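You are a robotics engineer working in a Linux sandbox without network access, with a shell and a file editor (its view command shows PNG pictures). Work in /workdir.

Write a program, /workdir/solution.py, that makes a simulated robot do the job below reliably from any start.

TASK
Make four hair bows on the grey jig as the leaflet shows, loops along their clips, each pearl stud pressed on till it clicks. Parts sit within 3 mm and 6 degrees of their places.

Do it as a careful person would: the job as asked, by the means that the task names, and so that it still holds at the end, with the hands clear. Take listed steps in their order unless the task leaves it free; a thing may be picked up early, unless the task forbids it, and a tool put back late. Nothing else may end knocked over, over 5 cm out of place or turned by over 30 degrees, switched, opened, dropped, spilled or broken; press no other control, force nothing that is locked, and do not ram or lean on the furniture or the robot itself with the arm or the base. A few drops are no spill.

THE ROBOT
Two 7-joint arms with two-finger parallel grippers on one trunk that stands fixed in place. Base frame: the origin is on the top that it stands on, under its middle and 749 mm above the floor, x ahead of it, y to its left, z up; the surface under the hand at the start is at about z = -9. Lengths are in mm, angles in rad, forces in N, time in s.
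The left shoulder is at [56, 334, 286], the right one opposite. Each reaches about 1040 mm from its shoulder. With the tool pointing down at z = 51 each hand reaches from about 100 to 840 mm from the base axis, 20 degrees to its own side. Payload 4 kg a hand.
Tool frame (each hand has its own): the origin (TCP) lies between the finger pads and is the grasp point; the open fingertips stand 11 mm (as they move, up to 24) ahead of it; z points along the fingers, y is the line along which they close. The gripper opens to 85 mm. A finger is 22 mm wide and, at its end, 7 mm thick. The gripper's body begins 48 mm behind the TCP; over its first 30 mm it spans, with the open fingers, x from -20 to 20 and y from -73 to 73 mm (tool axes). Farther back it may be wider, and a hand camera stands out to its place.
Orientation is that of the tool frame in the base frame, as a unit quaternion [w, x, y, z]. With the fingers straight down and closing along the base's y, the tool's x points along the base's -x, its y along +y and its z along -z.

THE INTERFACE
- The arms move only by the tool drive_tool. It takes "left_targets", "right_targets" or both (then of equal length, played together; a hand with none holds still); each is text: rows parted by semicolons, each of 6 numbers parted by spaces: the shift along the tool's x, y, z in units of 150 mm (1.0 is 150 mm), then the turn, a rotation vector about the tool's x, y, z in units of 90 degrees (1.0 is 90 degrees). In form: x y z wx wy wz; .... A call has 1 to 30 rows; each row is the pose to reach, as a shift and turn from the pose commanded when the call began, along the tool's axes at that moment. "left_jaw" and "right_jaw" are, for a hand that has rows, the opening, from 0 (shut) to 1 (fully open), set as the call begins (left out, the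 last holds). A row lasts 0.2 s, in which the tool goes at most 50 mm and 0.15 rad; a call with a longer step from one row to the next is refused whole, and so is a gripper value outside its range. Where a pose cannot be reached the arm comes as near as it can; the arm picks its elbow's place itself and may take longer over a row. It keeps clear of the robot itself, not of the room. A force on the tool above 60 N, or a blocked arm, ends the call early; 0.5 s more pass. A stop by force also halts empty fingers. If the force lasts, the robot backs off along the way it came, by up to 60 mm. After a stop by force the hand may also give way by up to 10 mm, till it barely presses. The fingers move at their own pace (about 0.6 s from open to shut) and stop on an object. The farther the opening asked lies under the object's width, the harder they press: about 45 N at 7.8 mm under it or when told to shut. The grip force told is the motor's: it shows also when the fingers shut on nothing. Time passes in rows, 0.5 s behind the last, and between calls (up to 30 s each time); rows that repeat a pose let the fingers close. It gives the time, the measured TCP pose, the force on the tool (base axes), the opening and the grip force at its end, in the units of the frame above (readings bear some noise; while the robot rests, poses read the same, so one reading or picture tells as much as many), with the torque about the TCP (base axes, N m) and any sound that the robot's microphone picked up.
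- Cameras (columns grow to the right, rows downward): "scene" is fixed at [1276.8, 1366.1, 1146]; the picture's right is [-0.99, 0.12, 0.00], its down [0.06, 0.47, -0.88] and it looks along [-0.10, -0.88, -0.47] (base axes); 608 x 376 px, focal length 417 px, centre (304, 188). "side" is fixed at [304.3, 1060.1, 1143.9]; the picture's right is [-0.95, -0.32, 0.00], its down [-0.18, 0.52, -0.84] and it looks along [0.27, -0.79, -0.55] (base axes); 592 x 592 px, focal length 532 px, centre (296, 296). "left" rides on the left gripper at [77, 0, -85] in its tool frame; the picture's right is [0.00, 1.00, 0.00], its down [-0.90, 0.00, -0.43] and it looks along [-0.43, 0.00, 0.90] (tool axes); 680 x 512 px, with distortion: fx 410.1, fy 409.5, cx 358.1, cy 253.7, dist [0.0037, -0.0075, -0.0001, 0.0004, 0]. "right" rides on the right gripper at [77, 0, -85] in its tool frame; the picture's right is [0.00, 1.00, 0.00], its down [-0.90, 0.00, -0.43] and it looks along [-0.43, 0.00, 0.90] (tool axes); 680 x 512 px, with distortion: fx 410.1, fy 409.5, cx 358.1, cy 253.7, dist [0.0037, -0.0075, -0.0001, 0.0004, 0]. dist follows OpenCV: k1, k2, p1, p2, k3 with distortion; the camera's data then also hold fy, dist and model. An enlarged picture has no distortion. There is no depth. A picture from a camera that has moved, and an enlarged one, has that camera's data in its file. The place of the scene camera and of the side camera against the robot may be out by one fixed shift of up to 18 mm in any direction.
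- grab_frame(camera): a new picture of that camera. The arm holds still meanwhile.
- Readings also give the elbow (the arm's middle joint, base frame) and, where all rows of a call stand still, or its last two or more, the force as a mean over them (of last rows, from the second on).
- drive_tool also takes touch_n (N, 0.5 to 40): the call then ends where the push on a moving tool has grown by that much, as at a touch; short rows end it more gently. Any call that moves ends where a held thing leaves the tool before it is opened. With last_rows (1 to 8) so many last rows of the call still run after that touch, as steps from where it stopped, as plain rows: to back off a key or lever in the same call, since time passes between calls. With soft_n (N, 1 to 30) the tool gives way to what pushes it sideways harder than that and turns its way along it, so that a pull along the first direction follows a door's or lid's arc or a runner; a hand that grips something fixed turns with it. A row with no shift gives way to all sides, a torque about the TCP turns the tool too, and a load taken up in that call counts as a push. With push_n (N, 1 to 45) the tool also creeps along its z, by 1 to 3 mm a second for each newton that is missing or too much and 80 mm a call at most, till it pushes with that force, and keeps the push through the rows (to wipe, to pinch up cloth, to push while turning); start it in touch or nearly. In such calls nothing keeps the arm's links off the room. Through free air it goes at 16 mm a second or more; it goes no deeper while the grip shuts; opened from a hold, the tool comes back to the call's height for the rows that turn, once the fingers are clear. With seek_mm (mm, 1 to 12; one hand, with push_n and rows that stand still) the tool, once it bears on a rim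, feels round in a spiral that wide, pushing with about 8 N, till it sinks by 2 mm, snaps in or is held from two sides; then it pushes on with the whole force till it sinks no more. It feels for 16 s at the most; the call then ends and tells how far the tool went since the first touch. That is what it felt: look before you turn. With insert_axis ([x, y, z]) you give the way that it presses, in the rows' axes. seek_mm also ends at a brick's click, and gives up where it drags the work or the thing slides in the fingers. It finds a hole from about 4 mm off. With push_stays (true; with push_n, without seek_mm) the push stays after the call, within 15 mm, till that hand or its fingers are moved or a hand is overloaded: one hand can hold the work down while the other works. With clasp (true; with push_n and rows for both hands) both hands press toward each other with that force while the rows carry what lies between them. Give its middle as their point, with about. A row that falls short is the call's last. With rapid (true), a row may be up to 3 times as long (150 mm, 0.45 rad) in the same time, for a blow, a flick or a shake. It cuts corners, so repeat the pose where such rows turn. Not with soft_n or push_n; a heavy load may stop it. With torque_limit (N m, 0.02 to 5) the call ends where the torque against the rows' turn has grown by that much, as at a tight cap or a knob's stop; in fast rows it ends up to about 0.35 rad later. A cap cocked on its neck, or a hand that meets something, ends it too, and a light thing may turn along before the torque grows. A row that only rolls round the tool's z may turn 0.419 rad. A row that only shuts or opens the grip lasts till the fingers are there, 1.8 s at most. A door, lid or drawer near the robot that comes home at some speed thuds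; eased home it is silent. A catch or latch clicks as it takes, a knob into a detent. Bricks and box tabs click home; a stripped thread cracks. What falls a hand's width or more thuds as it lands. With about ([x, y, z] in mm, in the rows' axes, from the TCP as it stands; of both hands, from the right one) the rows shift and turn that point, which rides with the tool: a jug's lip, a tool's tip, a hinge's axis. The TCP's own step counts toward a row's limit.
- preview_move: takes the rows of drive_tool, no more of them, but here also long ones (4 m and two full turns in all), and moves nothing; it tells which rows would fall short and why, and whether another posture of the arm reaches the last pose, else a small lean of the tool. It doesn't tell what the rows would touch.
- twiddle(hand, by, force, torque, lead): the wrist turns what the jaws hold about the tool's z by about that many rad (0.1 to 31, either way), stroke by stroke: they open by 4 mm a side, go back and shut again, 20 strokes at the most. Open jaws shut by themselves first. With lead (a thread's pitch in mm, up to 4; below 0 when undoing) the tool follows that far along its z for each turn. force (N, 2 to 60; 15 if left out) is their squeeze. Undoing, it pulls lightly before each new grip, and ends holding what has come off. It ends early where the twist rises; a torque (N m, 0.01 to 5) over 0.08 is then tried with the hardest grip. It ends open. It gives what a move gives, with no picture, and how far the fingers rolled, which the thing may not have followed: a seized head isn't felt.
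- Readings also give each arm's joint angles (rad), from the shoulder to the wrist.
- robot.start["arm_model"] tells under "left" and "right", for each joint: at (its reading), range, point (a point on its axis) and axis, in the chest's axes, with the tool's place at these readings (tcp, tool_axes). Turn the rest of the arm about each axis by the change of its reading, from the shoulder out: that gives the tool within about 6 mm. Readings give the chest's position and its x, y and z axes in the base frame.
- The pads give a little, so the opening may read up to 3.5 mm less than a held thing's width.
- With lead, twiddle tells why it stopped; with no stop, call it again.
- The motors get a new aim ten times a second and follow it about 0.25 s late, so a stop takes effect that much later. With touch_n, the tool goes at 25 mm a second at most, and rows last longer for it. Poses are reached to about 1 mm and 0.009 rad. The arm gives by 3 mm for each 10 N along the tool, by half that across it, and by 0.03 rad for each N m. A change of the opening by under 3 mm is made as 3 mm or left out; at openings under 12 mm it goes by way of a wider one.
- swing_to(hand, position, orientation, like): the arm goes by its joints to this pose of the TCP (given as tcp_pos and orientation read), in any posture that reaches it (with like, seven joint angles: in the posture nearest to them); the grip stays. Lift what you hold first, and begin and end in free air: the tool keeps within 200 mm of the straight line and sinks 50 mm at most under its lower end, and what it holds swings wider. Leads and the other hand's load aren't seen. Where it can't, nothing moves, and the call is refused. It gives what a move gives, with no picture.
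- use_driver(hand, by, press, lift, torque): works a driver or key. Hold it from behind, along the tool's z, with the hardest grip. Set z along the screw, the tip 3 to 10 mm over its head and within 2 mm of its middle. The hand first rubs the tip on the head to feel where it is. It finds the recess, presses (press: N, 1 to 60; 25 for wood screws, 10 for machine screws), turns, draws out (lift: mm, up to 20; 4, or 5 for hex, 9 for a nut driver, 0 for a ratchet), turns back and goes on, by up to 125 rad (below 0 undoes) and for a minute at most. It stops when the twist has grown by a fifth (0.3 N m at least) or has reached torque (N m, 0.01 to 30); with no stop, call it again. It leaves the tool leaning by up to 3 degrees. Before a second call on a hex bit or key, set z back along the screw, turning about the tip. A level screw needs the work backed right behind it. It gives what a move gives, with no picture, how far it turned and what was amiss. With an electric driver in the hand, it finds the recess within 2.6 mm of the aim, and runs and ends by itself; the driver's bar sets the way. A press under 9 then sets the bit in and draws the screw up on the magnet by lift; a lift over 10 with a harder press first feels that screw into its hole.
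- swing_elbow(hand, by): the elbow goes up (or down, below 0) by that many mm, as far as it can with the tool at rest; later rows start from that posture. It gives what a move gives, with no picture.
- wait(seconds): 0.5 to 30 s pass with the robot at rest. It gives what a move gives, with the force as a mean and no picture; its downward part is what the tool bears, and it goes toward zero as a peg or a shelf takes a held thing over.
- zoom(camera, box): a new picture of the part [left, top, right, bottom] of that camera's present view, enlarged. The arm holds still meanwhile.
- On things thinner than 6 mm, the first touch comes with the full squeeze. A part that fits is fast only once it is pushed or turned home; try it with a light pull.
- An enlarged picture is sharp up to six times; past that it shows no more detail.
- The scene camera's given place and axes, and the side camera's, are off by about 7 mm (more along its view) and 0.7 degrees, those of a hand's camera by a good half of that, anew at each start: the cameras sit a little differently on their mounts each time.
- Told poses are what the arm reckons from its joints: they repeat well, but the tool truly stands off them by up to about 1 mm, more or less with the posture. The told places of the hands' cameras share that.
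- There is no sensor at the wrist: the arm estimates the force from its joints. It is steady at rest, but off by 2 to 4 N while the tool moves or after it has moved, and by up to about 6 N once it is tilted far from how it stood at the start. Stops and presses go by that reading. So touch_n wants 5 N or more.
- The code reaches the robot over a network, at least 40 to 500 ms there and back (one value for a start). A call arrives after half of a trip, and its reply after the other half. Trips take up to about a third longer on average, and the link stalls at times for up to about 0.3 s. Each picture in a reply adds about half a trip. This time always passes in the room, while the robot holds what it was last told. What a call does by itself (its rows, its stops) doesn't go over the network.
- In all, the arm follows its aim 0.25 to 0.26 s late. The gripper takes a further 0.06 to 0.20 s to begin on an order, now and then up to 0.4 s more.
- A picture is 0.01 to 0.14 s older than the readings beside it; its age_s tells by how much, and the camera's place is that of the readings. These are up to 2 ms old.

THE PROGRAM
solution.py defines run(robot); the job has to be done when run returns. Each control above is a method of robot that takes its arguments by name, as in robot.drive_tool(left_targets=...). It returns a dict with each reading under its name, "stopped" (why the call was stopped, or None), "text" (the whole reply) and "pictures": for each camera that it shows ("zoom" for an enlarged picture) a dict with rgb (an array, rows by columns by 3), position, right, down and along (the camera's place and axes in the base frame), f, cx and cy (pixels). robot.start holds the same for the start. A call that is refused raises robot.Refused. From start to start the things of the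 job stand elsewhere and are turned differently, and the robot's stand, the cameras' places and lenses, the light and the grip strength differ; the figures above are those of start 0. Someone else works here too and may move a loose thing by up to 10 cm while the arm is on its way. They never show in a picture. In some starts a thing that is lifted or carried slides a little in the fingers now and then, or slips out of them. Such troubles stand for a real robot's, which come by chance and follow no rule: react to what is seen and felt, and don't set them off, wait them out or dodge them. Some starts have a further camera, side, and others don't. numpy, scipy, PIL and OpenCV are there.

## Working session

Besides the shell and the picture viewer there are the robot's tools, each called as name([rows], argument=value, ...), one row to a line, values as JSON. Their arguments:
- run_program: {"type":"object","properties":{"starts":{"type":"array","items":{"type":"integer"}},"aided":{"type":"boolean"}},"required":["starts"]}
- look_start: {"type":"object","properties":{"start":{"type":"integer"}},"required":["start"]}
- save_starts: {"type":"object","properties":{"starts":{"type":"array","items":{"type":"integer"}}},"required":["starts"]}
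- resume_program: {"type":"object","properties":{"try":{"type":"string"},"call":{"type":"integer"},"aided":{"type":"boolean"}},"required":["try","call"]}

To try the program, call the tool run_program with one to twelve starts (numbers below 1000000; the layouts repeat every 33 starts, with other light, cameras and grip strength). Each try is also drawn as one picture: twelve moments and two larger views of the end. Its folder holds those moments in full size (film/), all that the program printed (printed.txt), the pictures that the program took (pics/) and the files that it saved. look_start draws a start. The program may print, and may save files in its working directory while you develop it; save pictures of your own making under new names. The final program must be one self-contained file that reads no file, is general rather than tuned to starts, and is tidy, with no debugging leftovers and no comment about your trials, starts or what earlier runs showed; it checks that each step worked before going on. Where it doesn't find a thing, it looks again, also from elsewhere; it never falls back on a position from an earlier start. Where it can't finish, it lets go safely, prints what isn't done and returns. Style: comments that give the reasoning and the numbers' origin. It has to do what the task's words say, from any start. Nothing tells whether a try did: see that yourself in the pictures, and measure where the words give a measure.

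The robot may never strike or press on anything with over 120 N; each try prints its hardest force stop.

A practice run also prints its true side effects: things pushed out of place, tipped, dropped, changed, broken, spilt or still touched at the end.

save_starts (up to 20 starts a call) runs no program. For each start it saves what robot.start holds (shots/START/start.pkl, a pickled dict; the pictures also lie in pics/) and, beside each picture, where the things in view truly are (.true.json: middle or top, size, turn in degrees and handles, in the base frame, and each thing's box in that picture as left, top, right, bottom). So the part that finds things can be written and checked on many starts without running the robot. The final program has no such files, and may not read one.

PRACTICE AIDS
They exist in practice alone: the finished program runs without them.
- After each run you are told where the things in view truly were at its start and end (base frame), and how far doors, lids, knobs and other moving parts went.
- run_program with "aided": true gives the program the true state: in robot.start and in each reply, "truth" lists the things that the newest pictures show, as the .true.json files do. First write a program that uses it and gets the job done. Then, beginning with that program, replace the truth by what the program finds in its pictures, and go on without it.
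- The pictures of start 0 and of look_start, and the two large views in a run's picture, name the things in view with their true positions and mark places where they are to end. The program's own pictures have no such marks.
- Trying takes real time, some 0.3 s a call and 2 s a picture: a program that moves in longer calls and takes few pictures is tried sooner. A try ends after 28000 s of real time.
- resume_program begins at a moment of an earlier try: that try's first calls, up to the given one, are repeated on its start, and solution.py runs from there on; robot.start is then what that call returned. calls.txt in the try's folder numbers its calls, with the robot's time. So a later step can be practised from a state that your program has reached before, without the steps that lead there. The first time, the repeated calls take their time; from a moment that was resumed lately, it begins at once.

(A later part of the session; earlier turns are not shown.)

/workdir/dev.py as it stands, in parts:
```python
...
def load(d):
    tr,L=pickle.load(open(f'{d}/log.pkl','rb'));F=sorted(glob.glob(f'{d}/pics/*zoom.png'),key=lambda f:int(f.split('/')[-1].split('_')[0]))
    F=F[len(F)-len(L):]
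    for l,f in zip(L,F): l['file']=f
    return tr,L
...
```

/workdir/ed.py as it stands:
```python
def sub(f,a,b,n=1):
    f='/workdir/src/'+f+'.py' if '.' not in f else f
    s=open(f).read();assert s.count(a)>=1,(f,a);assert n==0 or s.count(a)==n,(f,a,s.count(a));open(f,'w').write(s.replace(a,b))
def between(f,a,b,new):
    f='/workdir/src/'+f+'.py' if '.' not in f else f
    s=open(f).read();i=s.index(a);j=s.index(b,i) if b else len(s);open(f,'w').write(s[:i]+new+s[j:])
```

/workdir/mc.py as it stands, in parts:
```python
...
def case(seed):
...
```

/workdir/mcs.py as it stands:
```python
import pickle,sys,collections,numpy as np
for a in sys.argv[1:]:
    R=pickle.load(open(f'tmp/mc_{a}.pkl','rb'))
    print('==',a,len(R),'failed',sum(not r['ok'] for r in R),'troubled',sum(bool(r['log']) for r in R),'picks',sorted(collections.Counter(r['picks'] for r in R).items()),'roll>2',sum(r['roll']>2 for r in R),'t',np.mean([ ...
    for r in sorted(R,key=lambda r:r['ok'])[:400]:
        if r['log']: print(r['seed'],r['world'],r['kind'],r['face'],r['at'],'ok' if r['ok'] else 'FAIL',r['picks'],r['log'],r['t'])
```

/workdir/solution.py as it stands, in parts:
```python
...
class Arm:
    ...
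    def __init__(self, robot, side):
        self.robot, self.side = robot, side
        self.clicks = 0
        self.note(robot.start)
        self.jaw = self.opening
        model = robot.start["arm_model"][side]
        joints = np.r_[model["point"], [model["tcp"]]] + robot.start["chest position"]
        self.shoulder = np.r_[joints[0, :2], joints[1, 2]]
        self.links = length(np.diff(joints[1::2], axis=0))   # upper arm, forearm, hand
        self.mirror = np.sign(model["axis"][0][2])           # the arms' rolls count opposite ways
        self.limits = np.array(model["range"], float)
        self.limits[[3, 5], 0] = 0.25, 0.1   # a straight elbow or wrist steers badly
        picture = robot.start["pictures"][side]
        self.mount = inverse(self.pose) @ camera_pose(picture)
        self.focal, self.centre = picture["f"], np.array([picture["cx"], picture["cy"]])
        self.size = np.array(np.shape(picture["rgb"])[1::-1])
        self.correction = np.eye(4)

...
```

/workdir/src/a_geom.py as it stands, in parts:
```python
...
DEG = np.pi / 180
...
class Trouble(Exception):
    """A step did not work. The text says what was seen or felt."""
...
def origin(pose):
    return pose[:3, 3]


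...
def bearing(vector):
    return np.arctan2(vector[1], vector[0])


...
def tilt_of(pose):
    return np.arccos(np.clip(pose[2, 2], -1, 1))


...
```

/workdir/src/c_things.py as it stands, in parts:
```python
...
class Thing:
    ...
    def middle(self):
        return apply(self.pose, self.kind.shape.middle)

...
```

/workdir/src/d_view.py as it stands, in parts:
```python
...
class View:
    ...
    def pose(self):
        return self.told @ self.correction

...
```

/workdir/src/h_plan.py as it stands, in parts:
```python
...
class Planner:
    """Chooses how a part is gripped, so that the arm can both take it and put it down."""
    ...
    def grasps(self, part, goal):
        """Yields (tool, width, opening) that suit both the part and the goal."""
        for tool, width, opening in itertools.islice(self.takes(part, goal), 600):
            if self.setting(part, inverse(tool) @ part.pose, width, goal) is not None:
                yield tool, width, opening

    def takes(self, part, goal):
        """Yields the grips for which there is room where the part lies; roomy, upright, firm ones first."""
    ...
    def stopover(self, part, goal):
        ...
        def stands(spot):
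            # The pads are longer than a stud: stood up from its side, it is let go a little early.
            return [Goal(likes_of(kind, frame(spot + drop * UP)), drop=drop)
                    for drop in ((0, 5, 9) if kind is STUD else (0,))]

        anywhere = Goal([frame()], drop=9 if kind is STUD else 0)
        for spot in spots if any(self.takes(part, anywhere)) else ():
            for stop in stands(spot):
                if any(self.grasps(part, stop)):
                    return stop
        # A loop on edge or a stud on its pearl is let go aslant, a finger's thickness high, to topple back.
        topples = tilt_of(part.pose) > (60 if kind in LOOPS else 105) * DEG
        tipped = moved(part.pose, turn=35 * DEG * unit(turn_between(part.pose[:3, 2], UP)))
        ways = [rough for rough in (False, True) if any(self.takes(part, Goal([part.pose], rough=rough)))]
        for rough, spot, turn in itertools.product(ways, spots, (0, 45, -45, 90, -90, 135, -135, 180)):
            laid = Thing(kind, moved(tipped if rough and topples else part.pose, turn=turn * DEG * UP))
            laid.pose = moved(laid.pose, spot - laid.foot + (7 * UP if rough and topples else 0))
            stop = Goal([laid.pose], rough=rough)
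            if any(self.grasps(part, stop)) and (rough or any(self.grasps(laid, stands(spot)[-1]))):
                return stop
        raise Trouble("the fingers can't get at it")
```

```bash
cd /workdir && cat src/d_view.py; cat mk.sh lim.py tr.sh
```

```text
# ----------------------------------------------------------------------------
# Seeing
# ----------------------------------------------------------------------------

def camera_pose(picture):
    axes = np.c_[picture["right"], picture["down"], picture["along"]]
    return frame(picture["position"], turn_of(axes))


def gradient_products(image):
    """xx, xy and yy of the gradient (grey levels a pixel), as a mean over the colours."""
    gx = cv2.Scharr(image, cv2.CV_32F, 1, 0, scale=1 / 32)
    gy = cv2.Scharr(image, cv2.CV_32F, 0, 1, scale=1 / 32)
    return np.dstack([(a * b).mean(axis=2) for a, b in ((gx, gx), (gx, gy), (gy, gy))])


def steepness(products, nx, ny):
    """The gradient along (nx, ny). One that points over 30 degrees off counts as none."""
    xx, xy, yy = np.moveaxis(products, -1, 0)
    along = xx * nx * nx + 2 * xy * nx * ny + yy * ny * ny
    return np.sqrt(np.maximum(along - 3 * (xx + yy - along), 0))


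def sample(image, pixels):
    return cv2.remap(image, pixels.astype(np.float32), None, cv2.INTER_LINEAR,
                     borderMode=cv2.BORDER_REPLICATE)


@dataclass
class Edges:
    """Edge points of a model, and where a picture shows them."""
    index: np.ndarray    # their numbers in the shape
    points: np.ndarray   # their places
    across: np.ndarray   # directions square to the edge and to the line of sight
    offset: np.ndarray   # how far along these the picture's edge lies
    clarity: np.ndarray  # from 0 (no edge) to 1
    span: np.ndarray     # the length of edge that a point stands for, as seen
    width: np.ndarray    # how far off its edge was expected

    @property
    def weight(self):
        """For least squares. An edge much farther off than expected is some other thing's."""
        return np.sqrt(self.clarity * self.span) / self.width / (1 + (self.offset / (0.6 * self.width)) ** 2)

    def rates(self, centre):
        """How the points move across as they are shifted, and turned about centre."""
        return np.c_[self.across, np.cross(self.points - centre, self.across)]


class View:
    """An enlarged picture of a hand camera."""

    def __init__(self, picture, correction, cover):
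        self.rgb = np.asarray(picture["rgb"])
        self.told = camera_pose(picture)
        self.correction = correction  # the arm's own array, so a later calibration counts too
        self.cover = cover            # solids known to be in the way: the fingers and their load
        self.unexplained = np.ones(self.rgb.shape[:2], np.float32)
        self.focal = picture["f"]
        self.centre = np.array([picture["cx"], picture["cy"]]) - 0.5  # told from a pixel's corner

    @property
    def pose(self):
        return self.told @ self.correction

    @property
    def eye(self):
        return origin(self.pose)

    @cached_property
    def products(self):
        return gradient_products(cv2.GaussianBlur(self.rgb.astype(np.float32), (0, 0), 1.0))

    @cached_property
    def grain(self):
        """The gradient that noise makes; most of any picture is plain surface."""
        return 0.1 + float(np.percentile(self.products[::4, ::4, ::2].sum(axis=2), 35)) ** 0.5

    def project(self, points):
        local = apply(inverse(self.pose), points)
        return self.centre + self.focal * local[..., :2] / np.maximum(local[..., 2:], 1)

    def shows(self, points):
        pixels = self.project(points)
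        inside = ((pixels > 3) & (pixels < np.array(self.rgb.shape[1::-1]) - 4)).all(axis=-1)
        return inside & ~hidden(points, self.eye, self.cover)

    def pixel_size(self, point):
        return (point - self.eye) @ self.pose[:3, 2] / self.focal

    def colour(self, points):
        return np.median(sample(self.rgb, self.project(points)[None])[0], axis=0)

    def visible(self, shape, pose):
        index = shape.seen_from(apply(inverse(pose), self.eye))
        return index[self.shows(apply(pose, shape.points[index]))]

    def match(self, shape, pose, index, width):
        """Looks to both sides of each edge point for a clear edge within about width."""
        points = apply(pose, shape.points[index])
        across = np.cross(shape.steps[index] @ pose[:3, :3].T, unit(points - self.eye))
        span, across = length(across), unit(across)
        pixel = self.pixel_size(points.mean(axis=0))
        width = np.maximum(max(width, pixel), shape.vague[index])
        step = 0.7 * pixel
        count = int(2.5 * width.max() / step) + 3
        offsets = np.arange(-count, count + 1) * step
        pixels = self.project(points[:, None] + offsets[:, None] * across[:, None])
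        normal = unit(pixels[:, -1] - pixels[:, 0])
        profile = steepness(sample(self.products, pixels), normal[:, :1], normal[:, 1:])
        before, here, after = profile[:, :-2], profile[:, 1:-1], profile[:, 2:]
        peaks = np.where((here > before) & (here >= after), np.maximum(here - 2 * self.grain, 0), 0)
        best = np.argmax(np.sqrt(peaks) * np.exp(-0.5 * (offsets[1:-1] / width[:, None]) ** 2), axis=1)
        before, here, after, peak = (a[np.arange(len(best)), best] for a in (before, here, after, peaks))
        between = 0.5 * (after - before) / np.maximum(2 * here - before - after, 1e-6)
        offset = offsets[1:-1][best] + step * np.clip(between, -0.5, 0.5)
        return Edges(index, points, across, offset, np.tanh(peak / (4 * self.grain)), span, width)

    def explain(self, thing):
        """Keeps the edges of a known thing, and the leaflet's print, out of later searches."""
        shape = thing.kind.shape
        if thing.kind is LEAFLET:
            pixels = self.project(thing.corners).clip(-9999, 9999)
            cv2.fillConvexPoly(self.unexplained, cv2.convexHull(pixels.astype(np.int32)), 0)
        index = self.visible(shape, thing.pose)
        ends = shape.points[index, None] + shape.steps[index, None] * [[-0.5], [0.5]]
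        lines = self.project(apply(thing.pose, ends)).round().astype(np.int32)
        if len(lines):
            cv2.polylines(self.unexplained, list(lines), False, 0, 3)

    def edge_maps(self, cell):
        """For each of eight directions, where an edge is within about cell / 2 pixels.

        Gives the maps and their scale. Soft shadows drop out with the mean nearby, and
        print and other clutter by their edges in the crossing direction.
        """
        scale = min(1.0, 3 / cell)
        image, unexplained = (cv2.resize(full, None, fx=scale, fy=scale, interpolation=cv2.INTER_AREA)
                              for full in (self.rgb.astype(np.float32), self.unexplained))
        products = gradient_products(cv2.GaussianBlur(image, (0, 0), 0.7))
        maps = []
        for angle in np.arange(8) * np.pi / 8:
            steep = steepness(products, float(np.cos(angle)), float(np.sin(angle)))
            sharp = np.maximum(steep - cv2.blur(steep, (9, 9)) - 2 * self.grain, 0)
            maps.append(cv2.dilate(np.tanh(sharp / 4) * unexplained, np.ones((int(cell * scale) | 1,) * 2)))
        return [cv2.blur(maps[k] - 0.4 * maps[k - 4], (3, 3)) for k in range(8)], scale

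    def search(self, shape, poses, reach, step):
        """Shifts each pose all over its level, up to reach.

        Yields (score, pose) for the places where the picture has the shape's edges, the best first.
        """
        maps, scale = self.edge_maps(step / self.pixel_size(origin(poses[0])))
        count = int(reach / step)
        camera = np.c_[np.eye(3, 2) * self.focal * scale, np.r_[(self.centre + 0.5) * scale - 0.5, 1]]
        camera = camera @ inverse(self.pose)[:3]
        strides = np.eye(3, 2) * step
        scores = np.zeros((len(poses), 2 * count + 1, 2 * count + 1), np.float32)
        for score, pose in zip(scores, poses):
            index = shape.seen_from(apply(inverse(pose), self.eye))
            points = apply(pose, shape.points[index])
            runs = self.project(points + shape.steps[index] @ pose[:3, :3].T) - self.project(points)
            ways = np.round(bearing(runs.T) * 8 / np.pi + 4).astype(int) % 8
            # 64 points stand for the shape; its rarer directions get more than their share.
            along = np.cumsum(length(runs) / np.sqrt(1 + np.bincount(ways, length(runs))[ways]))
            for k in np.searchsorted(along, np.linspace(0, along[-1], 64, endpoint=False)):
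                # A point that moves in a plane crosses the picture by a homography.
                warp = camera @ np.r_[np.c_[strides, points[k] - count * strides.sum(axis=1)], [UP]]
                score += cv2.warpPerspective(maps[ways[k]], warp, score.shape, flags=cv2.WARP_INVERSE_MAP)
        best, which = scores.max(axis=0) / 64, scores.argmax(axis=0)
        while best.max() > 0:
            _, score, _, (i, j) = cv2.minMaxLoc(best)
            yield score, moved(poses[which[j, i]], strides @ (i - count, j - count))
            cv2.circle(best, (i, j), 5, 0, -1)


def matches(shape, pose, views, width):
    for view in views:
        index = view.visible(shape, pose)
        if len(index):
            yield view, view.match(shape, pose, index, width)


def least_squares(equations, expected, spread, axes=None):
    """Solves weighted (rates, offsets, weights) together with what is known beforehand."""
    prior = np.diag(1 / np.array(spread, float))
    if axes is not None:
        prior = prior @ np.kron(np.eye(2), axes.T)
    rows = [prior] + [rates * weight[:, None] for rates, _, weight in equations]
    sides = [prior @ expected] + [offset * weight for _, offset, weight in equations]
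    return np.linalg.lstsq(np.concatenate(rows), np.concatenate(sides), rcond=None)[0]


def fit(shape, guess, views, spread, width, axes=None):
    """The pose near guess at which the shape's edges lie on those of the pictures.

    spread tells how far the guess may be off in its three shifts and turns (in the given
    axes, or the base's). Edges are sought within width at first, and then ever closer.
    """
    pose = guess
    for near in np.geomspace(width, 0.25, 10):
        equations = [(edges.rates(origin(pose)), edges.offset, edges.weight / 2)
                     for _, edges in matches(shape, pose, views, near)]
        change = least_squares(equations, difference(guess, pose), spread, axes)
        pose = moved(pose, change[:3], change[3:])
    return pose


def agreement(shape, pose, views, piece=None):
    """The share of the shape's visible edges that the pictures bear out.

    A telling piece, such as the clip's post, can be made to count as much as the whole.
    """
    found, total = np.zeros(2), np.zeros(2)
    for _, edges in matches(shape, pose, views, 0.5):
        spans = np.array([edges.span, edges.span * (piece is None or shape.piece[edges.index] == piece)])
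        found += spans @ (edges.clarity * np.exp(-(edges.offset / edges.width) ** 2))
        total += spans.sum(axis=1)
    return np.sqrt(np.prod(found / np.maximum(total, 8.0)))   # less edge than this, in mm, proves little


def best_fit(shape, guesses, views, spread, width, axes=None, piece=None):
    """Fits from several guesses, as an edge may be taken for its neighbour. Gives (agreement, pose)."""
    poses = [fit(shape, guess, views, spread, width, axes) for guess in guesses]
    return max(((agreement(shape, pose, views, piece), pose) for pose in poses),
               key=lambda entry: entry[0], default=(0.0, None))


def triangulate(shape, poses, views, rises, reach):
    """Seeks a part round the poses in the first view. The other view tells which rise it has."""
    guesses = []
    for _, pose in itertools.islice(views[0].search(shape, poses, reach, 1), 3):
        ray = apply(pose, shape.middle) - views[0].eye
        guesses += [moved(pose, ray * rise / ray[2]) for rise in rises]
    guesses.sort(key=lambda guess: -agreement(shape, guess, views, piece=0))
    return best_fit(shape, poses[:1] + guesses[:5], views, (4, 4, 4, 0.05, 0.05, 0.1), 1.5, piece=0)


def locate(part, views, rises):
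    """(agreement, pose) of a part that lies about as thought, on another face, or aslant."""
    kind, shape = part.kind, part.kind.shape
    score, pose = triangulate(shape, [part.pose], views, rises, 12)
    for tipped in (False, True):
        if score > 0.68:
            break
        if tipped:
            others = [moved(pose, turn=np.radians([a, b, 0]))
                      for a, b in itertools.product(range(-48, 49, 8), repeat=2) if np.hypot(a, b) <= 50]
        else:
            others = [other for rest in rests_of(kind, part.foot) for other in turns_of(kind, rest, 2.5)]
        others = [moved(other, (part.middle - apply(other, shape.middle)) * (1, 1, 0)) for other in others]
        found = triangulate(shape, others, views, rises, 22)
        if found[0] > score + 0.08:   # among so many poses, one always fits a little better
            score, pose = found
    return score, pose


def calibrate(jig, views, correction):
    """Fits the camera's seat on its mount and its focal length (into correction), and the jig.

    The arm errs a little too, so each view has an error of its own. At first that takes up
    all by which the view misses the jig; the fit then moves what is common to the camera.
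    """
    guess, told = jig.pose, [view.told for view in views]
    errors = np.zeros(7)
    for view in views:
        guesses = [pose for _, pose in itertools.islice(view.search(JIG.shape, [guess], 21, 3), 3)]
        _, seen = best_fit(JIG.shape, [guess, *guesses], [view], (9, 9, 9, 0.01, 0.01, 0.03), 5)
        errors = np.r_[errors, difference(guess @ inverse(seen) @ view.told, view.told)]
    # The jig lies flat. The camera is said to be off by some 4 mm and 0.4 degrees.
    spread = np.r_[9, 9, 9, 0.002, 0.002, 0.1, 4, 4, 4, [0.01] * 4, ([0.4] * 3 + [0.0008] * 3) * len(views)]
    for near in np.geomspace(2, 0.25, 12):
        equations = []
        for view, pose, error in zip(views, told, errors[7:].reshape(-1, 2, 3)):
            view.told = moved(pose, *error)
        for view, edges in matches(JIG.shape, jig.pose, views, near):
            points, across = apply(inverse(view.pose), edges.points), edges.across @ view.pose[:3, :3]
            common = np.c_[across, np.cross(points, across), across[:, 2] * points[:, 2]]
            own = np.kron(np.eye(len(views))[views.index(view)], edges.rates(view.eye))
            equations.append((np.c_[edges.rates(origin(jig.pose)), -common, -own],
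                              edges.offset, edges.weight * near))
        change = least_squares(equations, np.r_[difference(guess, jig.pose), -errors], spread)
        jig.pose = moved(jig.pose, change[:3], change[3:6])
        errors += change[6:]
        correction[:] = frame(errors[:3], errors[3:6]) @ np.diag([1, 1, 1 + errors[6], 1])


#!/bin/bash
# mk.sh [extra files]: development build; mk.sh final: clean build
cd /workdir
if [ "$1" = final ]; then cat src/*.py | grep -v 'print("DBG\|# DBG$' | sed -e :a -e '/^\n*$/{$d;N;ba' -e '}' > solution.py; else cat src/*.py "$@" devhook.py > solution.py; fi
python3 -c "import solution" && wc -l solution.py
LIMIT=4000
#!/bin/bash
# tr.sh run: troubles per start, counted, with the first time
for d in /workdir/runs/$1_start*; do echo "== $(basename $d) $(tail -1 $d/log.txt | cut -c1-24)"; grep -E "^ *[0-9.]+ #-?[0-9]+ [A-Z]" $d/log.txt | sed -E 's/stopped in row [0-9]+ \(right hand\): //; s/; the commanded.*//' | awk '{t=$1" "$2; $1="";$2=""; if(!($0 in c)){o[n++]=$0; f[$0]=t}; c[$0]++} END{for(i=0;i<n;i++) print f[o[i]], "x" c[o[i]], substr(o[i],3,95)}' | head -${2:-8}; done
```

```bash
cd /workdir && python mcs.py a b; python - <<'EOF'
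from ed import *
sub('e_arm',"""        self.limits[[3, 5], 0] = 0.25, 0.1   # a straight elbow or wrist steers badly
""","""        self.limits[[3, 5], 0] = 0.25, 0.1   # a straight elbow or wrist steers badly
        self.limits[4] = -2.2, 2.2           # rolled farther, the wrist would have to flip over on the way
""")
EOF
./mk.sh final; awk 'length>110' solution.py; ./mk.sh lim.py
```

```text
== a 78 failed 0 troubled 1 picks [(1, 24), (2, 20), (3, 29), (4, 5)] roll>2 10 t 7.1
266 108 clip 1 [ 523. -405.    3.] ok 3 {"the arm can't get at it": 1} 20
== b 79 failed 0 troubled 1 picks [(1, 24), (2, 20), (3, 28), (4, 7)] roll>2 0 t 7.3
266 108 clip 1 [ 523. -405.    3.] ok 3 {"the arm can't get at it": 1} 20
1967 solution.py
2059 solution.py
```

run_program(starts=[85,102,117,118,132,133,134,135], aided=true)

```text
start 85: the program ran to its end; ended at 927 s after 903 calls; force stops 0; side effects: none; picture: runs/033_start85/film.png
truly, at the start (base frame, mm): bow jig middle [419.0, 72.0, 4.0], turned -144.0 degrees; bow clip middle [466.0, -294.0, 1.0], turned -66.0 degrees; large ribbon loop middle [567.0, -106.0, 7.0], turned 130.0 degrees; small ribbon loop middle [261.0, 178.0, 7.0], turned 136.0 degrees; bow clip middle [606.0, -231.0, 22.0], turned 134.0 degrees; large ribbon loop middle [609.0, -66.0, 7.0], turned 132.0 degrees; small ribbon loop middle [217.0, 140.0, 7.0], turned 133.0 degrees; bow clip middle [661.0, -198.0, 22.0], turned 48.0 degrees; large ribbon loop middle [483.0, -186.0, 7.0], turned 134.0 degrees; small ribbon loop middle [362.0, 242.0, 7.0], turned -45.0 degrees; bow clip middle [690.0, -151.0, 22.0], turned 130.0 degrees; large ribbon loop middle [525.0, -146.0, 7.0], turned 136.0 degrees; small ribbon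 loop middle [305.0, 216.0, 7.0], turned 127.0 degrees; pearl stud middle [146.0, 191.0, 9.0], turned 23.0 degrees; pearl stud middle [138.0, 235.0, 9.0], turned -151.0 degrees; pearl stud middle [243.0, 267.0, 9.0], turned -103.0 degrees
truly, at the end (base frame, mm): bow jig middle [419.0, 72.0, 4.0], turned -144.0 degrees; bow clip middle [351.0, 68.0, 30.0], turned 36.0 degrees; large ribbon loop middle [444.0, 138.0, 27.0], turned -144.0 degrees; small ribbon loop middle [444.0, 138.0, 38.0], turned 36.0 degrees; bow clip middle [395.0, 7.0, 30.0], turned -144.0 degrees; large ribbon loop middle [351.0, 68.0, 27.0], turned -143.0 degrees; small ribbon loop middle [351.0, 68.0, 38.0], turned 36.0 degrees; bow clip middle [489.0, 76.0, 30.0], turned 36.0 degrees; large ribbon loop middle [489.0, 75.0, 27.0], turned -143.0 degrees; small ribbon loop middle [490.0, 76.0, 38.0], turned -146.0 degrees; bow clip middle [444.0, 138.0, 30.0], turned -144.0 degrees; large ribbon loop middle [395.0, 7.0, 27.0], turned -144.0 degrees; small ribbon loop middle [395.0, 7.0, 38.0], turned 36.0 degrees; pearl stud middle [395.0, 7.0, 51.0], turned 29.0 degrees; pearl stud middle [351.0, 68.0, 51.0], turned -55.0 degrees; pearl stud middle [489.0, 76.0, 51.0], turned -126.0 degrees
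All four bows are made.

start 102: the program ran to its end; ended at 1535 s after 1110 calls; force stops 0; side effects: none; picture: runs/033_start102/film.png
truly, at the start (base frame, mm): bow jig middle [469.0, -62.0, 3.0], turned 135.0 degrees; bow clip middle [683.0, -336.0, 21.0], turned 126.0 degrees; large ribbon loop middle [716.0, -175.0, 6.0], turned 120.0 degrees; small ribbon loop middle [277.0, 115.0, 6.0], turned 143.0 degrees; bow clip middle [720.0, -312.0, 21.0], turned -47.0 degrees; large ribbon loop middle [765.0, -143.0, 6.0], turned 122.0 degrees; small ribbon loop middle [238.0, 72.0, 6.0], turned 140.0 degrees; bow clip middle [780.0, -273.0, 21.0], turned 122.0 degrees; large ribbon loop middle [596.0, -423.0, -2.0], turned -40.0 degrees; small ribbon loop middle [355.0, 201.0, 6.0], turned 137.0 degrees; bow clip middle [829.0, -241.0, 21.0], turned 120.0 degrees; large ribbon loop middle [675.0, -242.0, 6.0], turned 144.0 degrees; small ribbon loop middle [397.0, 278.0, -2.0], turned 148.0 degrees; pearl stud middle [335.0, 104.0, 8.0], turned -136.0 degrees; pearl stud middle [326.0, 315.0, 0.0], turned 76.0 degrees; pearl stud middle [366.0, 141.0, 8.0], turned -51.0 degrees
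truly, at the end (base frame, mm): bow jig middle [469.0, -62.0, 3.0], turned 135.0 degrees; bow clip middle [402.0, -48.0, 29.0], turned 135.0 degrees; large ribbon loop middle [537.0, -77.0, 26.0], turned 135.0 degrees; small ribbon loop middle [537.0, -77.0, 37.0], turned -45.0 degrees; bow clip middle [456.0, 6.0, 29.0], turned -45.0 degrees; large ribbon loop middle [456.0, 5.0, 26.0], turned 134.0 degrees; small ribbon loop middle [455.0, 6.0, 37.0], turned -45.0 degrees; bow clip middle [537.0, -77.0, 29.0], turned 135.0 degrees; large ribbon loop middle [483.0, -129.0, 26.0], turned -45.0 degrees; small ribbon loop middle [483.0, -129.0, 37.0], turned -46.0 degrees; bow clip middle [483.0, -130.0, 29.0], turned -45.0 degrees; large ribbon loop middle [401.0, -48.0, 26.0], turned 135.0 degrees; small ribbon loop middle [402.0, -48.0, 37.0], turned -47.0 degrees; pearl stud middle [402.0, -48.0, 50.0], turned -151.0 degrees; pearl stud middle [483.0, -130.0, 50.0], turned 29.0 degrees; pearl stud middle [537.0, -77.0, 50.0], turned 125.0 degrees
The small loop for bow 4: it isn't under the fingers
The stud for bow 4: stopped in row 9 (right hand): the held thing left the tool; the commanded pose
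All four bows are made.

start 117: the program ran to its end; ended at 1304 s after 1060 calls; force stops 0; side effects: none; picture: runs/033_start117/film.png
truly, at the start (base frame, mm): bow jig middle [477.0, -59.0, 5.0], turned 136.0 degrees; bow clip middle [595.0, -401.0, 15.0], turned -27.0 degrees; large ribbon loop middle [719.0, -168.0, 8.0], turned 129.0 degrees; small ribbon loop middle [235.0, 152.0, 7.0], turned -128.0 degrees; bow clip middle [820.0, -190.0, 23.0], turned -137.0 degrees; large ribbon loop middle [762.0, -129.0, 8.0], turned 131.0 degrees; small ribbon loop middle [268.0, 54.0, 7.0], turned 141.0 degrees; bow clip middle [798.0, -285.0, 23.0], turned -19.0 degrees; large ribbon loop middle [708.0, -327.0, 8.0], turned 143.0 degrees; small ribbon loop middle [407.0, 154.0, 7.0], turned 166.0 degrees; bow clip middle [866.0, -220.0, 23.0], turned 120.0 degrees; large ribbon loop middle [676.0, -207.0, 8.0], turned 135.0 degrees; small ribbon loop middle [345.0, 141.0, 7.0], turned 135.0 degrees; pearl stud middle [387.0, 285.0, 2.0], turned -127.0 degrees; pearl stud middle [310.0, 264.0, 10.0], turned -99.0 degrees; pearl stud middle [367.0, 206.0, 10.0], turned -58.0 degrees
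truly, at the end (base frame, mm): bow jig middle [477.0, -59.0, 5.0], turned 136.0 degrees; bow clip middle [409.0, -45.0, 31.0], turned -44.0 degrees; large ribbon loop middle [546.0, -72.0, 28.0], turned 137.0 degrees; small ribbon loop middle [545.0, -72.0, 38.0], turned 137.0 degrees; bow clip middle [462.0, 9.0, 31.0], turned -44.0 degrees; large ribbon loop middle [462.0, 9.0, 28.0], turned 137.0 degrees; small ribbon loop middle [462.0, 9.0, 38.0], turned -43.0 degrees; bow clip middle [545.0, -72.0, 31.0], turned -44.0 degrees; large ribbon loop middle [493.0, -127.0, 28.0], turned 136.0 degrees; small ribbon loop middle [493.0, -127.0, 38.0], turned 136.0 degrees; bow clip middle [492.0, -126.0, 31.0], turned -44.0 degrees; large ribbon loop middle [409.0, -46.0, 28.0], turned 136.0 degrees; small ribbon loop middle [409.0, -46.0, 38.0], turned -43.0 degrees; pearl stud middle [545.0, -72.0, 51.0], turned -171.0 degrees; pearl stud middle [492.0, -126.0, 51.0], turned -144.0 degrees; pearl stud middle [462.0, 9.0, 51.0], turned -72.0 degrees
The clip for bow 3: stopped in row 6 (right hand): the held thing left the tool; the commanded pose
The clip for bow 3: the fingers didn't close on its middle
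All four bows are made.

start 118: the program ran to its end; ended at 911 s after 879 calls; force stops 0; side effects: none; picture: runs/033_start118/film.png
truly, at the start (base frame, mm): bow jig middle [419.0, 72.0, 4.0], turned -144.0 degrees; bow clip middle [485.0, -287.0, 14.0], turned -55.0 degrees; large ribbon loop middle [567.0, -106.0, 7.0], turned 130.0 degrees; small ribbon loop middle [261.0, 178.0, 7.0], turned 136.0 degrees; bow clip middle [606.0, -231.0, 22.0], turned 135.0 degrees; large ribbon loop middle [609.0, -66.0, 7.0], turned 132.0 degrees; small ribbon loop middle [217.0, 140.0, 7.0], turned 133.0 degrees; bow clip middle [661.0, -198.0, 22.0], turned 48.0 degrees; large ribbon loop middle [483.0, -186.0, 7.0], turned 134.0 degrees; small ribbon loop middle [362.0, 242.0, 7.0], turned -45.0 degrees; bow clip middle [690.0, -151.0, 22.0], turned 130.0 degrees; large ribbon loop middle [525.0, -146.0, 7.0], turned 136.0 degrees; small ribbon loop middle [305.0, 216.0, 7.0], turned 127.0 degrees; pearl stud middle [243.0, 267.0, 9.0], turned -103.0 degrees; pearl stud middle [286.0, 270.0, 9.0], turned -146.0 degrees; bow leaflet middle [241.0, -189.0, 126.0], turned 132.0 degrees
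truly, at the end (base frame, mm): bow jig middle [419.0, 72.0, 4.0], turned -144.0 degrees; bow clip middle [395.0, 8.0, 30.0], turned 36.0 degrees; large ribbon loop middle [444.0, 138.0, 27.0], turned -144.0 degrees; small ribbon loop middle [443.0, 137.0, 38.0], turned 36.0 degrees; bow clip middle [350.0, 68.0, 30.0], turned -144.0 degrees; large ribbon loop middle [350.0, 69.0, 27.0], turned -144.0 degrees; small ribbon loop middle [350.0, 68.0, 38.0], turned 36.0 degrees; bow clip middle [489.0, 76.0, 30.0], turned 36.0 degrees; large ribbon loop middle [489.0, 75.0, 27.0], turned -144.0 degrees; small ribbon loop middle [489.0, 76.0, 38.0], turned -144.0 degrees; bow clip middle [443.0, 137.0, 30.0], turned -144.0 degrees; large ribbon loop middle [395.0, 8.0, 27.0], turned -144.0 degrees; small ribbon loop middle [395.0, 8.0, 38.0], turned 36.0 degrees; pearl stud middle [395.0, 8.0, 51.0], turned 30.0 degrees; pearl stud middle [350.0, 68.0, 51.0], turned -55.0 degrees; pearl stud middle [489.0, 76.0, 51.0], turned -127.0 degrees
The large loop for bow 1: it isn't under the fingers
All four bows are made.

start 132: the program ran to its end; ended at 930 s after 889 calls; force stops 0; side effects: none; picture: runs/033_start132/film.png
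truly, at the start (base frame, mm): bow jig middle [446.0, -50.0, 2.0], turned 137.0 degrees; bow clip middle [553.0, -390.0, 12.0], turned -128.0 degrees; large ribbon loop middle [674.0, -163.0, 5.0], turned 147.0 degrees; small ribbon loop middle [260.0, 95.0, 4.0], turned 134.0 degrees; bow clip middle [719.0, -278.0, 20.0], turned 123.0 degrees; large ribbon loop middle [703.0, -112.0, 5.0], turned 149.0 degrees; small ribbon loop middle [222.0, 63.0, 4.0], turned 135.0 degrees; bow clip middle [776.0, -252.0, 20.0], turned -24.0 degrees; large ribbon loop middle [616.0, -263.0, 5.0], turned 151.0 degrees; small ribbon loop middle [354.0, 174.0, 4.0], turned -60.0 degrees; bow clip middle [754.0, -310.0, 20.0], turned -122.0 degrees; large ribbon loop middle [645.0, -213.0, 5.0], turned 153.0 degrees; small ribbon loop middle [306.0, 143.0, 4.0], turned 129.0 degrees; pearl stud middle [245.0, 182.0, 7.0], turned 168.0 degrees; pearl stud middle [350.0, 292.0, -1.0], turned -150.0 degrees; pearl stud middle [268.0, 262.0, 7.0], turned 157.0 degrees
truly, at the end (base frame, mm): bow jig middle [446.0, -50.0, 2.0], turned 137.0 degrees; bow clip middle [378.0, -37.0, 28.0], turned -43.0 degrees; large ribbon loop middle [515.0, -62.0, 25.0], turned 137.0 degrees; small ribbon loop middle [515.0, -62.0, 35.0], turned -43.0 degrees; bow clip middle [430.0, 18.0, 28.0], turned 137.0 degrees; large ribbon loop middle [429.0, 18.0, 25.0], turned 137.0 degrees; small ribbon loop middle [430.0, 19.0, 35.0], turned -44.0 degrees; bow clip middle [515.0, -62.0, 28.0], turned -43.0 degrees; large ribbon loop middle [463.0, -117.0, 25.0], turned 137.0 degrees; small ribbon loop middle [462.0, -118.0, 35.0], turned 136.0 degrees; bow clip middle [463.0, -117.0, 28.0], turned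 -43.0 degrees; large ribbon loop middle [378.0, -37.0, 25.0], turned 137.0 degrees; small ribbon loop middle [379.0, -37.0, 35.0], turned -43.0 degrees; pearl stud middle [378.0, -37.0, 49.0], turned 124.0 degrees; pearl stud middle [515.0, -62.0, 49.0], turned 167.0 degrees; pearl stud middle [463.0, -117.0, 49.0], turned 113.0 degrees
All four bows are made.

start 133: the program ran to its end; ended at 1331 s after 967 calls; force stops 0; side effects: none; picture: runs/033_start133/film.png
truly, at the start (base frame, mm): bow jig middle [441.0, -44.0, 5.0], turned 136.0 degrees; bow clip middle [619.0, -266.0, 23.0], turned 33.0 degrees; large ribbon loop middle [680.0, -162.0, 8.0], turned 131.0 degrees; small ribbon loop middle [231.0, 216.0, 7.0], turned -41.0 degrees; bow clip middle [705.0, -270.0, 23.0], turned 46.0 degrees; large ribbon loop middle [722.0, -122.0, 8.0], turned 133.0 degrees; small ribbon loop middle [229.0, 82.0, 7.0], turned 138.0 degrees; bow clip middle [769.0, -164.0, 23.0], turned 48.0 degrees; large ribbon loop middle [595.0, -419.0, 0.0], turned -141.0 degrees; small ribbon loop middle [349.0, 207.0, 7.0], turned 135.0 degrees; bow clip middle [803.0, -206.0, 23.0], turned 131.0 degrees; large ribbon loop middle [639.0, -203.0, 8.0], turned 137.0 degrees; small ribbon loop middle [340.0, 316.0, -1.0], turned 162.0 degrees; pearl stud middle [350.0, 157.0, 10.0], turned 150.0 degrees; pearl stud middle [312.0, 176.0, 10.0], turned 71.0 degrees; pearl stud middle [239.0, 268.0, 10.0], turned 64.0 degrees
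truly, at the end (base frame, mm): bow jig middle [441.0, -44.0, 5.0], turned 136.0 degrees; bow clip middle [374.0, -31.0, 31.0], turned 136.0 degrees; large ribbon loop middle [510.0, -57.0, 28.0], turned 136.0 degrees; small ribbon loop middle [510.0, -56.0, 38.0], turned 136.0 degrees; bow clip middle [510.0, -57.0, 31.0], turned 136.0 degrees; large ribbon loop middle [427.0, 24.0, 28.0], turned 136.0 degrees; small ribbon loop middle [426.0, 25.0, 38.0], turned -44.0 degrees; bow clip middle [426.0, 24.0, 31.0], turned 136.0 degrees; large ribbon loop middle [458.0, -112.0, 28.0], turned 137.0 degrees; small ribbon loop middle [457.0, -112.0, 38.0], turned -44.0 degrees; bow clip middle [457.0, -111.0, 31.0], turned 136.0 degrees; large ribbon loop middle [374.0, -31.0, 28.0], turned 137.0 degrees; small ribbon loop middle [374.0, -31.0, 38.0], turned 136.0 degrees; pearl stud middle [374.0, -31.0, 52.0], turned 137.0 degrees; pearl stud middle [426.0, 24.0, 52.0], turned 57.0 degrees; pearl stud middle [457.0, -111.0, 52.0], turned 19.0 degrees
The large loop for bow 2: stopped in row 8 (right hand): the held thing left the tool; the commanded
The large loop for bow 2: the fingers didn't close on its middle
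All four bows are made.

start 134: the program ran to its end; ended at 1417 s after 1112 calls; force stops 0; side effects: none; picture: runs/033_start134/film.png
truly, at the start (base frame, mm): bow jig middle [452.0, -28.0, 6.0], turned 139.0 degrees; bow clip middle [576.0, -285.0, 16.0], turned -100.0 degrees; large ribbon loop middle [687.0, -136.0, 9.0], turned 132.0 degrees; small ribbon loop middle [404.0, 262.0, 0.0], turned -135.0 degrees; bow clip middle [685.0, -259.0, 24.0], turned -108.0 degrees; large ribbon loop middle [728.0, -95.0, 9.0], turned 134.0 degrees; small ribbon loop middle [239.0, 86.0, 8.0], turned 137.0 degrees; bow clip middle [822.0, -190.0, 24.0], turned -135.0 degrees; large ribbon loop middle [605.0, -219.0, 9.0], turned 136.0 degrees; small ribbon loop middle [291.0, 110.0, 8.0], turned 131.0 degrees; bow clip middle [733.0, -186.0, 24.0], turned -132.0 degrees; large ribbon loop middle [646.0, -178.0, 9.0], turned 138.0 degrees; small ribbon loop middle [290.0, 307.0, 8.0], turned 132.0 degrees; pearl stud middle [171.0, 135.0, 11.0], turned -139.0 degrees; pearl stud middle [256.0, 229.0, 11.0], turned -94.0 degrees; pearl stud middle [193.0, 64.0, 3.0], turned -86.0 degrees
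truly, at the end (base frame, mm): bow jig middle [452.0, -28.0, 6.0], turned 139.0 degrees; bow clip middle [383.0, -20.0, 32.0], turned -41.0 degrees; large ribbon loop middle [521.0, -38.0, 29.0], turned 140.0 degrees; small ribbon loop middle [521.0, -38.0, 39.0], turned 139.0 degrees; bow clip middle [521.0, -38.0, 32.0], turned -41.0 degrees; large ribbon loop middle [434.0, 38.0, 29.0], turned 139.0 degrees; small ribbon loop middle [434.0, 38.0, 39.0], turned -41.0 degrees; bow clip middle [472.0, -95.0, 32.0], turned -41.0 degrees; large ribbon loop middle [472.0, -95.0, 29.0], turned 139.0 degrees; small ribbon loop middle [472.0, -95.0, 39.0], turned -41.0 degrees; bow clip middle [434.0, 38.0, 32.0], turned -41.0 degrees; large ribbon loop middle [384.0, -19.0, 29.0], turned 139.0 degrees; small ribbon loop middle [383.0, -20.0, 39.0], turned -41.0 degrees; pearl stud middle [521.0, -38.0, 52.0], turned -179.0 degrees; pearl stud middle [434.0, 38.0, 52.0], turned -135.0 degrees; pearl stud middle [472.0, -95.0, 52.0], turned -5.0 degrees
The large loop for bow 4: it isn't under the fingers
The stud for bow 2: stopped in row 5 (right hand): the held thing left the tool; the commanded pose
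The stud for bow 2: stopped in row 5 (right hand): the held thing left the tool; the commanded pose
The stud for bow 4: it isn't where it was seen
All four bows are made.

start 135: the program ran to its end; ended at 1187 s after 1004 calls; force stops 0; side effects: none; picture: runs/033_start135/film.png
truly, at the start (base frame, mm): bow jig middle [469.0, -62.0, 3.0], turned 135.0 degrees; bow clip middle [683.0, -336.0, 21.0], turned 126.0 degrees; large ribbon loop middle [716.0, -175.0, 6.0], turned 120.0 degrees; small ribbon loop middle [277.0, 115.0, 6.0], turned 143.0 degrees; bow clip middle [720.0, -312.0, 21.0], turned -47.0 degrees; large ribbon loop middle [765.0, -143.0, 6.0], turned 122.0 degrees; small ribbon loop middle [238.0, 72.0, 6.0], turned 140.0 degrees; bow clip middle [780.0, -273.0, 21.0], turned 122.0 degrees; large ribbon loop middle [596.0, -423.0, -2.0], turned -40.0 degrees; small ribbon loop middle [355.0, 201.0, 6.0], turned 137.0 degrees; bow clip middle [829.0, -241.0, 21.0], turned 120.0 degrees; large ribbon loop middle [675.0, -242.0, 6.0], turned 144.0 degrees; small ribbon loop middle [397.0, 278.0, -2.0], turned 148.0 degrees; pearl stud middle [335.0, 104.0, 8.0], turned -136.0 degrees; pearl stud middle [326.0, 315.0, 0.0], turned 76.0 degrees; pearl stud middle [175.0, 112.0, 8.0], turned 170.0 degrees
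truly, at the end (base frame, mm): bow jig middle [469.0, -62.0, 3.0], turned 135.0 degrees; bow clip middle [401.0, -48.0, 29.0], turned 135.0 degrees; large ribbon loop middle [537.0, -76.0, 26.0], turned 135.0 degrees; small ribbon loop middle [538.0, -76.0, 37.0], turned -45.0 degrees; bow clip middle [456.0, 6.0, 29.0], turned -45.0 degrees; large ribbon loop middle [456.0, 6.0, 26.0], turned 134.0 degrees; small ribbon loop middle [456.0, 6.0, 37.0], turned -45.0 degrees; bow clip middle [483.0, -131.0, 29.0], turned 135.0 degrees; large ribbon loop middle [483.0, -131.0, 26.0], turned -46.0 degrees; small ribbon loop middle [483.0, -131.0, 37.0], turned -45.0 degrees; bow clip middle [538.0, -76.0, 29.0], turned 135.0 degrees; large ribbon loop middle [401.0, -49.0, 26.0], turned 135.0 degrees; small ribbon loop middle [402.0, -49.0, 37.0], turned -45.0 degrees; pearl stud middle [401.0, -48.0, 50.0], turned -150.0 degrees; pearl stud middle [483.0, -131.0, 50.0], turned 31.0 degrees; pearl stud middle [538.0, -76.0, 50.0], turned 125.0 degrees
The clip for bow 3: stopped in row 3 (right hand): the held thing left the tool; the commanded pose
All four bows are made.
```

```bash
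cd /workdir; python mcs.py a b; ls /tmp/bash_jobs.1000/d989da12363d; ./tr.sh 033
```

```text
== a 300 failed 0 troubled 2 picks [(1, 97), (2, 96), (3, 78), (4, 29)] roll>2 27 t 10.4
266 108 clip 1 [ 523. -405.    3.] ok 3 {"the arm can't get at it": 1} 20
281 110 stud 1 [226. 262.  12.] ok 4 {"the arm can't get at it": 1} 33
== b 300 failed 1 troubled 1 picks [(1, 94), (2, 98), (3, 76), (4, 31), (14, 1)] roll>2 0 t 10.5
266 108 clip 1 [ 523. -405.    3.] ok 3 {"the arm can't get at it": 1} 20
pid
rc
stderr
stdout
waiter
== 033_start102 1534.3 #277 cpu 443.8285
941.0 #185 x1 The small loop for bow 4: it isn't under the fingers
1235.6 #229 x1 The stud for bow 4: the held thing left the tool
1534.3 #277 x1 All four bows are made.
== 033_start117 1304.0 #259 cpu 333.6053
245.6 #80 x1 The clip for bow 3: the held thing left the tool
344.7 #92 x1 The clip for bow 3: the fingers didn't close on its middle
1304.0 #259 x1 All four bows are made.
== 033_start118  911.3 #221 cpu 157.4597
304.8 #96 x1 The large loop for bow 1: it isn't under the fingers
911.3 #221 x1 All four bows are made.
== 033_start132  929.4 #219 cpu 150.8427
929.4 #219 x1 All four bows are made.
== 033_start133 1330.1 #262 cpu 270.2050
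483.1 #125 x1 The large loop for bow 2: the held thing left the tool
572.2 #136 x1 The large loop for bow 2: the fingers didn't close on its middle
1330.1 #262 x1 All four bows are made.
== 033_start134 1416.7 #283 cpu 302.6094
459.7 #123 x1 The large loop for bow 4: it isn't under the fingers
808.0 #184 x2 The stud for bow 2: the held thing left the tool
1200.7 #250 x1 The stud for bow 4: it isn't where it was seen
1416.7 #283 x1 All four bows are made.
== 033_start135 1187.0 #259 cpu 231.7671
287.9 #95 x1 The clip for bow 3: the held thing left the tool
1187.0 #259 x1 All four bows are made.
== 033_start85  927.2 #227 cpu 161.1960
927.2 #227 x1 All four bows are made.
```

View /workdir/runs/033_start134/film.png

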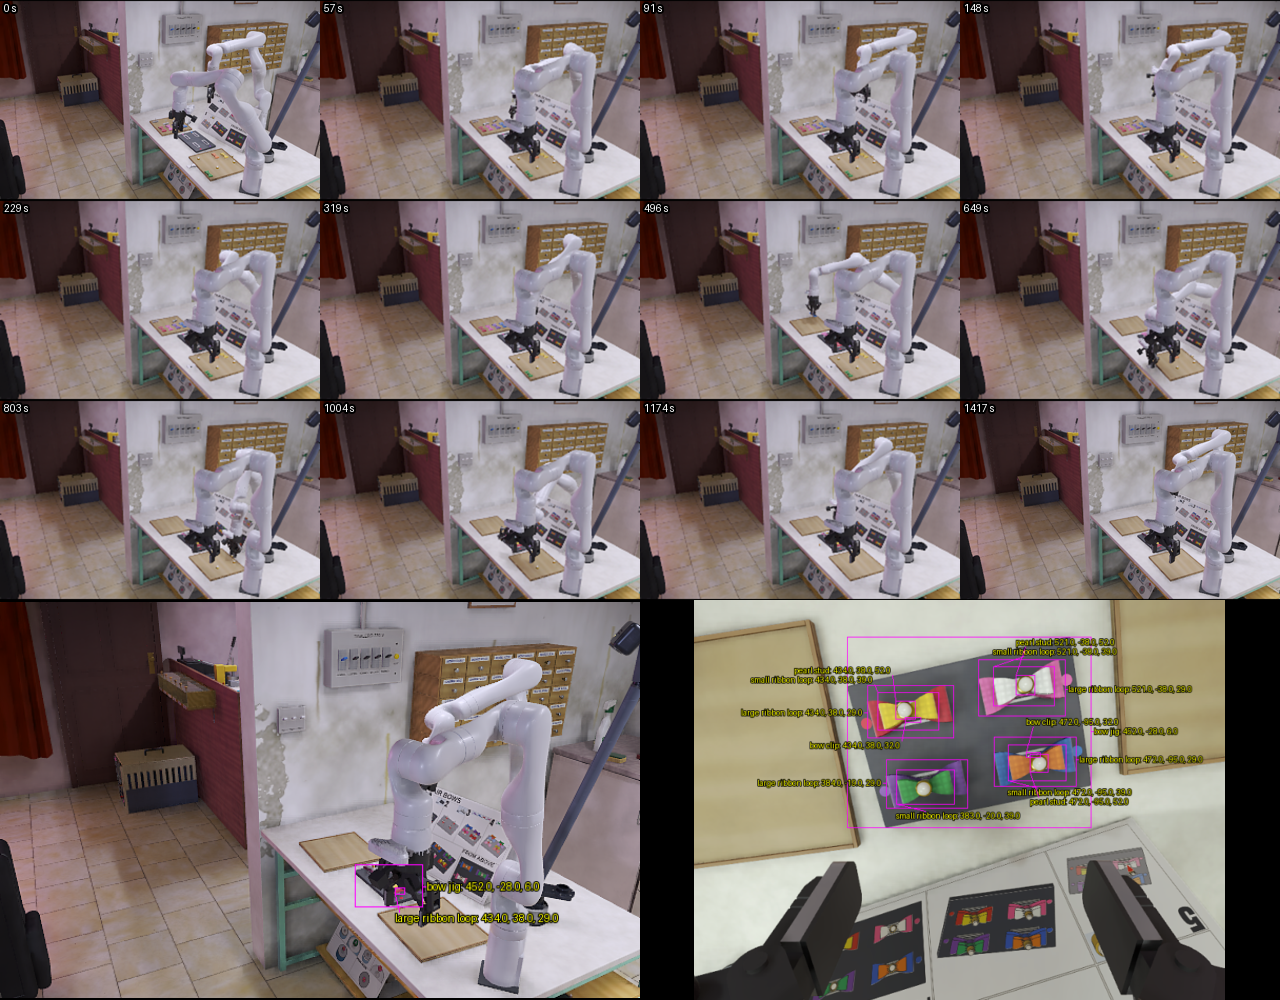

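```bash
cd /workdir && export OMP_NUM_THREADS=1 && python - <<'EOF'
import pickle
A=pickle.load(open('tmp/mc_a.pkl','rb'));B=pickle.load(open('tmp/mc_b.pkl','rb'))
for a,b in zip(A,B):
    if a['picks']!=b['picks']: print(a['seed'],a['world'],a['kind'],a['face'],a['at'],a['picks'],b['picks'],b['ok'])
EOF
cat t30.py
```

```text
228 111 stud 2 [423. 164.  -1.] 3 4 True
230 111 clip 1 [ 408. -239.   14.] 3 2 True
242 112 clip 1 [485. -59.  13.] 2 3 True
250 108 clip 1 [ 769. -127.   11.] 2 3 True
253 111 clip 1 [ 738. -350.    6.] 3 2 True
281 110 stud 1 [226. 262.  12.] 4 3 True
308 111 stud 2 [460. -67.  15.] 3 4 True
310 105 stud 1 [124. 191.   7.] 3 4 True
374 113 clip 1 [ 635. -297.    5.] 1 2 True
403 111 clip 1 [ 773. -411.   -2.] 1 2 True
425 106 clip 1 [ 736. -250.    7.] 1 2 True
428 107 stud 2 [374. 223.   8.] 4 3 True
429 105 stud 1 [214. 145.   7.] 2 3 True
433 107 clip 1 [ 554. -241.   -1.] 3 14 False
442 110 stud 1 [299. 252.  12.] 2 3 True
443 106 clip 1 [ 537. -351.   -1.] 3 2 True
480 113 stud 2 [452. 161.  -2.] 3 4 True
from mc import *
import mc
_h=Pilot.hover
def h(s,t):
    q=s.arm.posture(s.arm.aim)[0];r=_h(s,t);print('hover',r,bool(s.load),origin(t).round(),q[3:],s.arm.posture(s.lifted(t))[0][3:]);return r
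Pilot.hover=h;mc.SETBACKS=int(sys.argv[2])
print(case(int(sys.argv[1])))
```

```bash
cd /workdir && export OMP_NUM_THREADS=1 && cat > t31.py <<'EOF'
from mc import *
import mc
_s=Planner.stopover
def st(s,part,goal):
    r=_s(s,part,goal);print('stop from',part.middle.round(),round(tilt_of(part.pose)/DEG),round(bearing(part.pose[:,0])/DEG),'to',origin(r.poses[0]).round(),round(tilt_of(r.poses[0])/DEG),r.rough,len(r.poses),'takes',any(s.takes(part,goal)));return r
Planner.stopover=st;mc.SETBACKS=int(sys.argv[2])
print(case(int(sys.argv[1])))
EOF
python t31.py 433 8
```

```text
stop from [ 554. -241.   -1.] 90 99 to [447. -65.  15.] 90 True 1 takes False
stop from [467. -61.  15.] 90 99 to [447. -65.  15.] 90 True 1 takes False
stop from [467. -61.  15.] 90 99 to [447. -65.  15.] 90 True 1 takes False
stop from [467. -61.  15.] 90 99 to [447. -65.  15.] 90 True 1 takes False
stop from [467. -61.  15.] 90 99 to [447. -65.  15.] 90 True 1 takes False
stop from [467. -61.  15.] 90 99 to [447. -65.  15.] 90 True 1 takes False
stop from [467. -61.  15.] 90 99 to [447. -65.  15.] 90 True 1 takes False
stop from [467. -61.  15.] 90 99 to [447. -65.  15.] 90 True 1 takes False
{'seed': 433, 'world': 107, 'kind': 'clip', 'face': 1, 'at': array([ 554., -241.,   -1.]), 'ok': False, 'picks': 8, 'log': {}, 'roll': np.float64(0.3), 't': 23}
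```

```bash
cd /workdir && export OMP_NUM_THREADS=1 && python - <<'EOF'
from ed import *
sub('h_plan',"""        for rough, spot, turn in itertools.product(ways, spots, (0, 45, -45, 90, -90, 135, -135, 180)):
""","""        others = []
        for rough, spot, turn in itertools.product(ways, spots, (0, 45, -45, 90, -90, 135, -135, 180)):
""")
sub('h_plan',"""            if any(self.grasps(part, stop)) and (rough or any(self.grasps(laid, stands(spot)[-1]))):
                return stop
        raise Trouble("the fingers can't get at it")
""","""            if any(self.grasps(part, stop)):
                if (rough and topples) or any(self.grasps(laid, stands(spot)[-1])):
                    return stop
                others.append(stop)
        if not others:
            raise Trouble("the fingers can't get at it")
        return others[part.tries % len(others)]   # any change may open a way
""")
EOF
python t31.py 433 8; (nohup python mc.py a 500 900 > tmp/mca.out 2>&1 &) ; (nohup python mc.py b 900 1300 > tmp/mcb.out 2>&1 &); sleep 500; python mcs.py a b
```

```text
stop from [ 554. -241.   -1.] 90 99 to [470. -82.  15.] 90 True 1 takes False
stop from [467. -61.  15.] 90 -171 to [467. -61.   8.] 0 False 2 takes True
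{'seed': 433, 'world': 107, 'kind': 'clip', 'face': 1, 'at': array([ 554., -241.,   -1.]), 'ok': True, 'picks': 3, 'log': {}, 'roll': np.float64(1.4), 't': 5}
== a 70 failed 0 troubled 0 picks [(1, 17), (2, 25), (3, 24), (4, 4)] roll>2 0 t 7.0
== b 77 failed 1 troubled 1 picks [(0, 1), (1, 23), (2, 24), (3, 27), (4, 2)] roll>2 0 t 6.3
967 106 stud 1 [359.  43.   0.] FAIL 0 {"the fingers can't get at it": 5} 59
```

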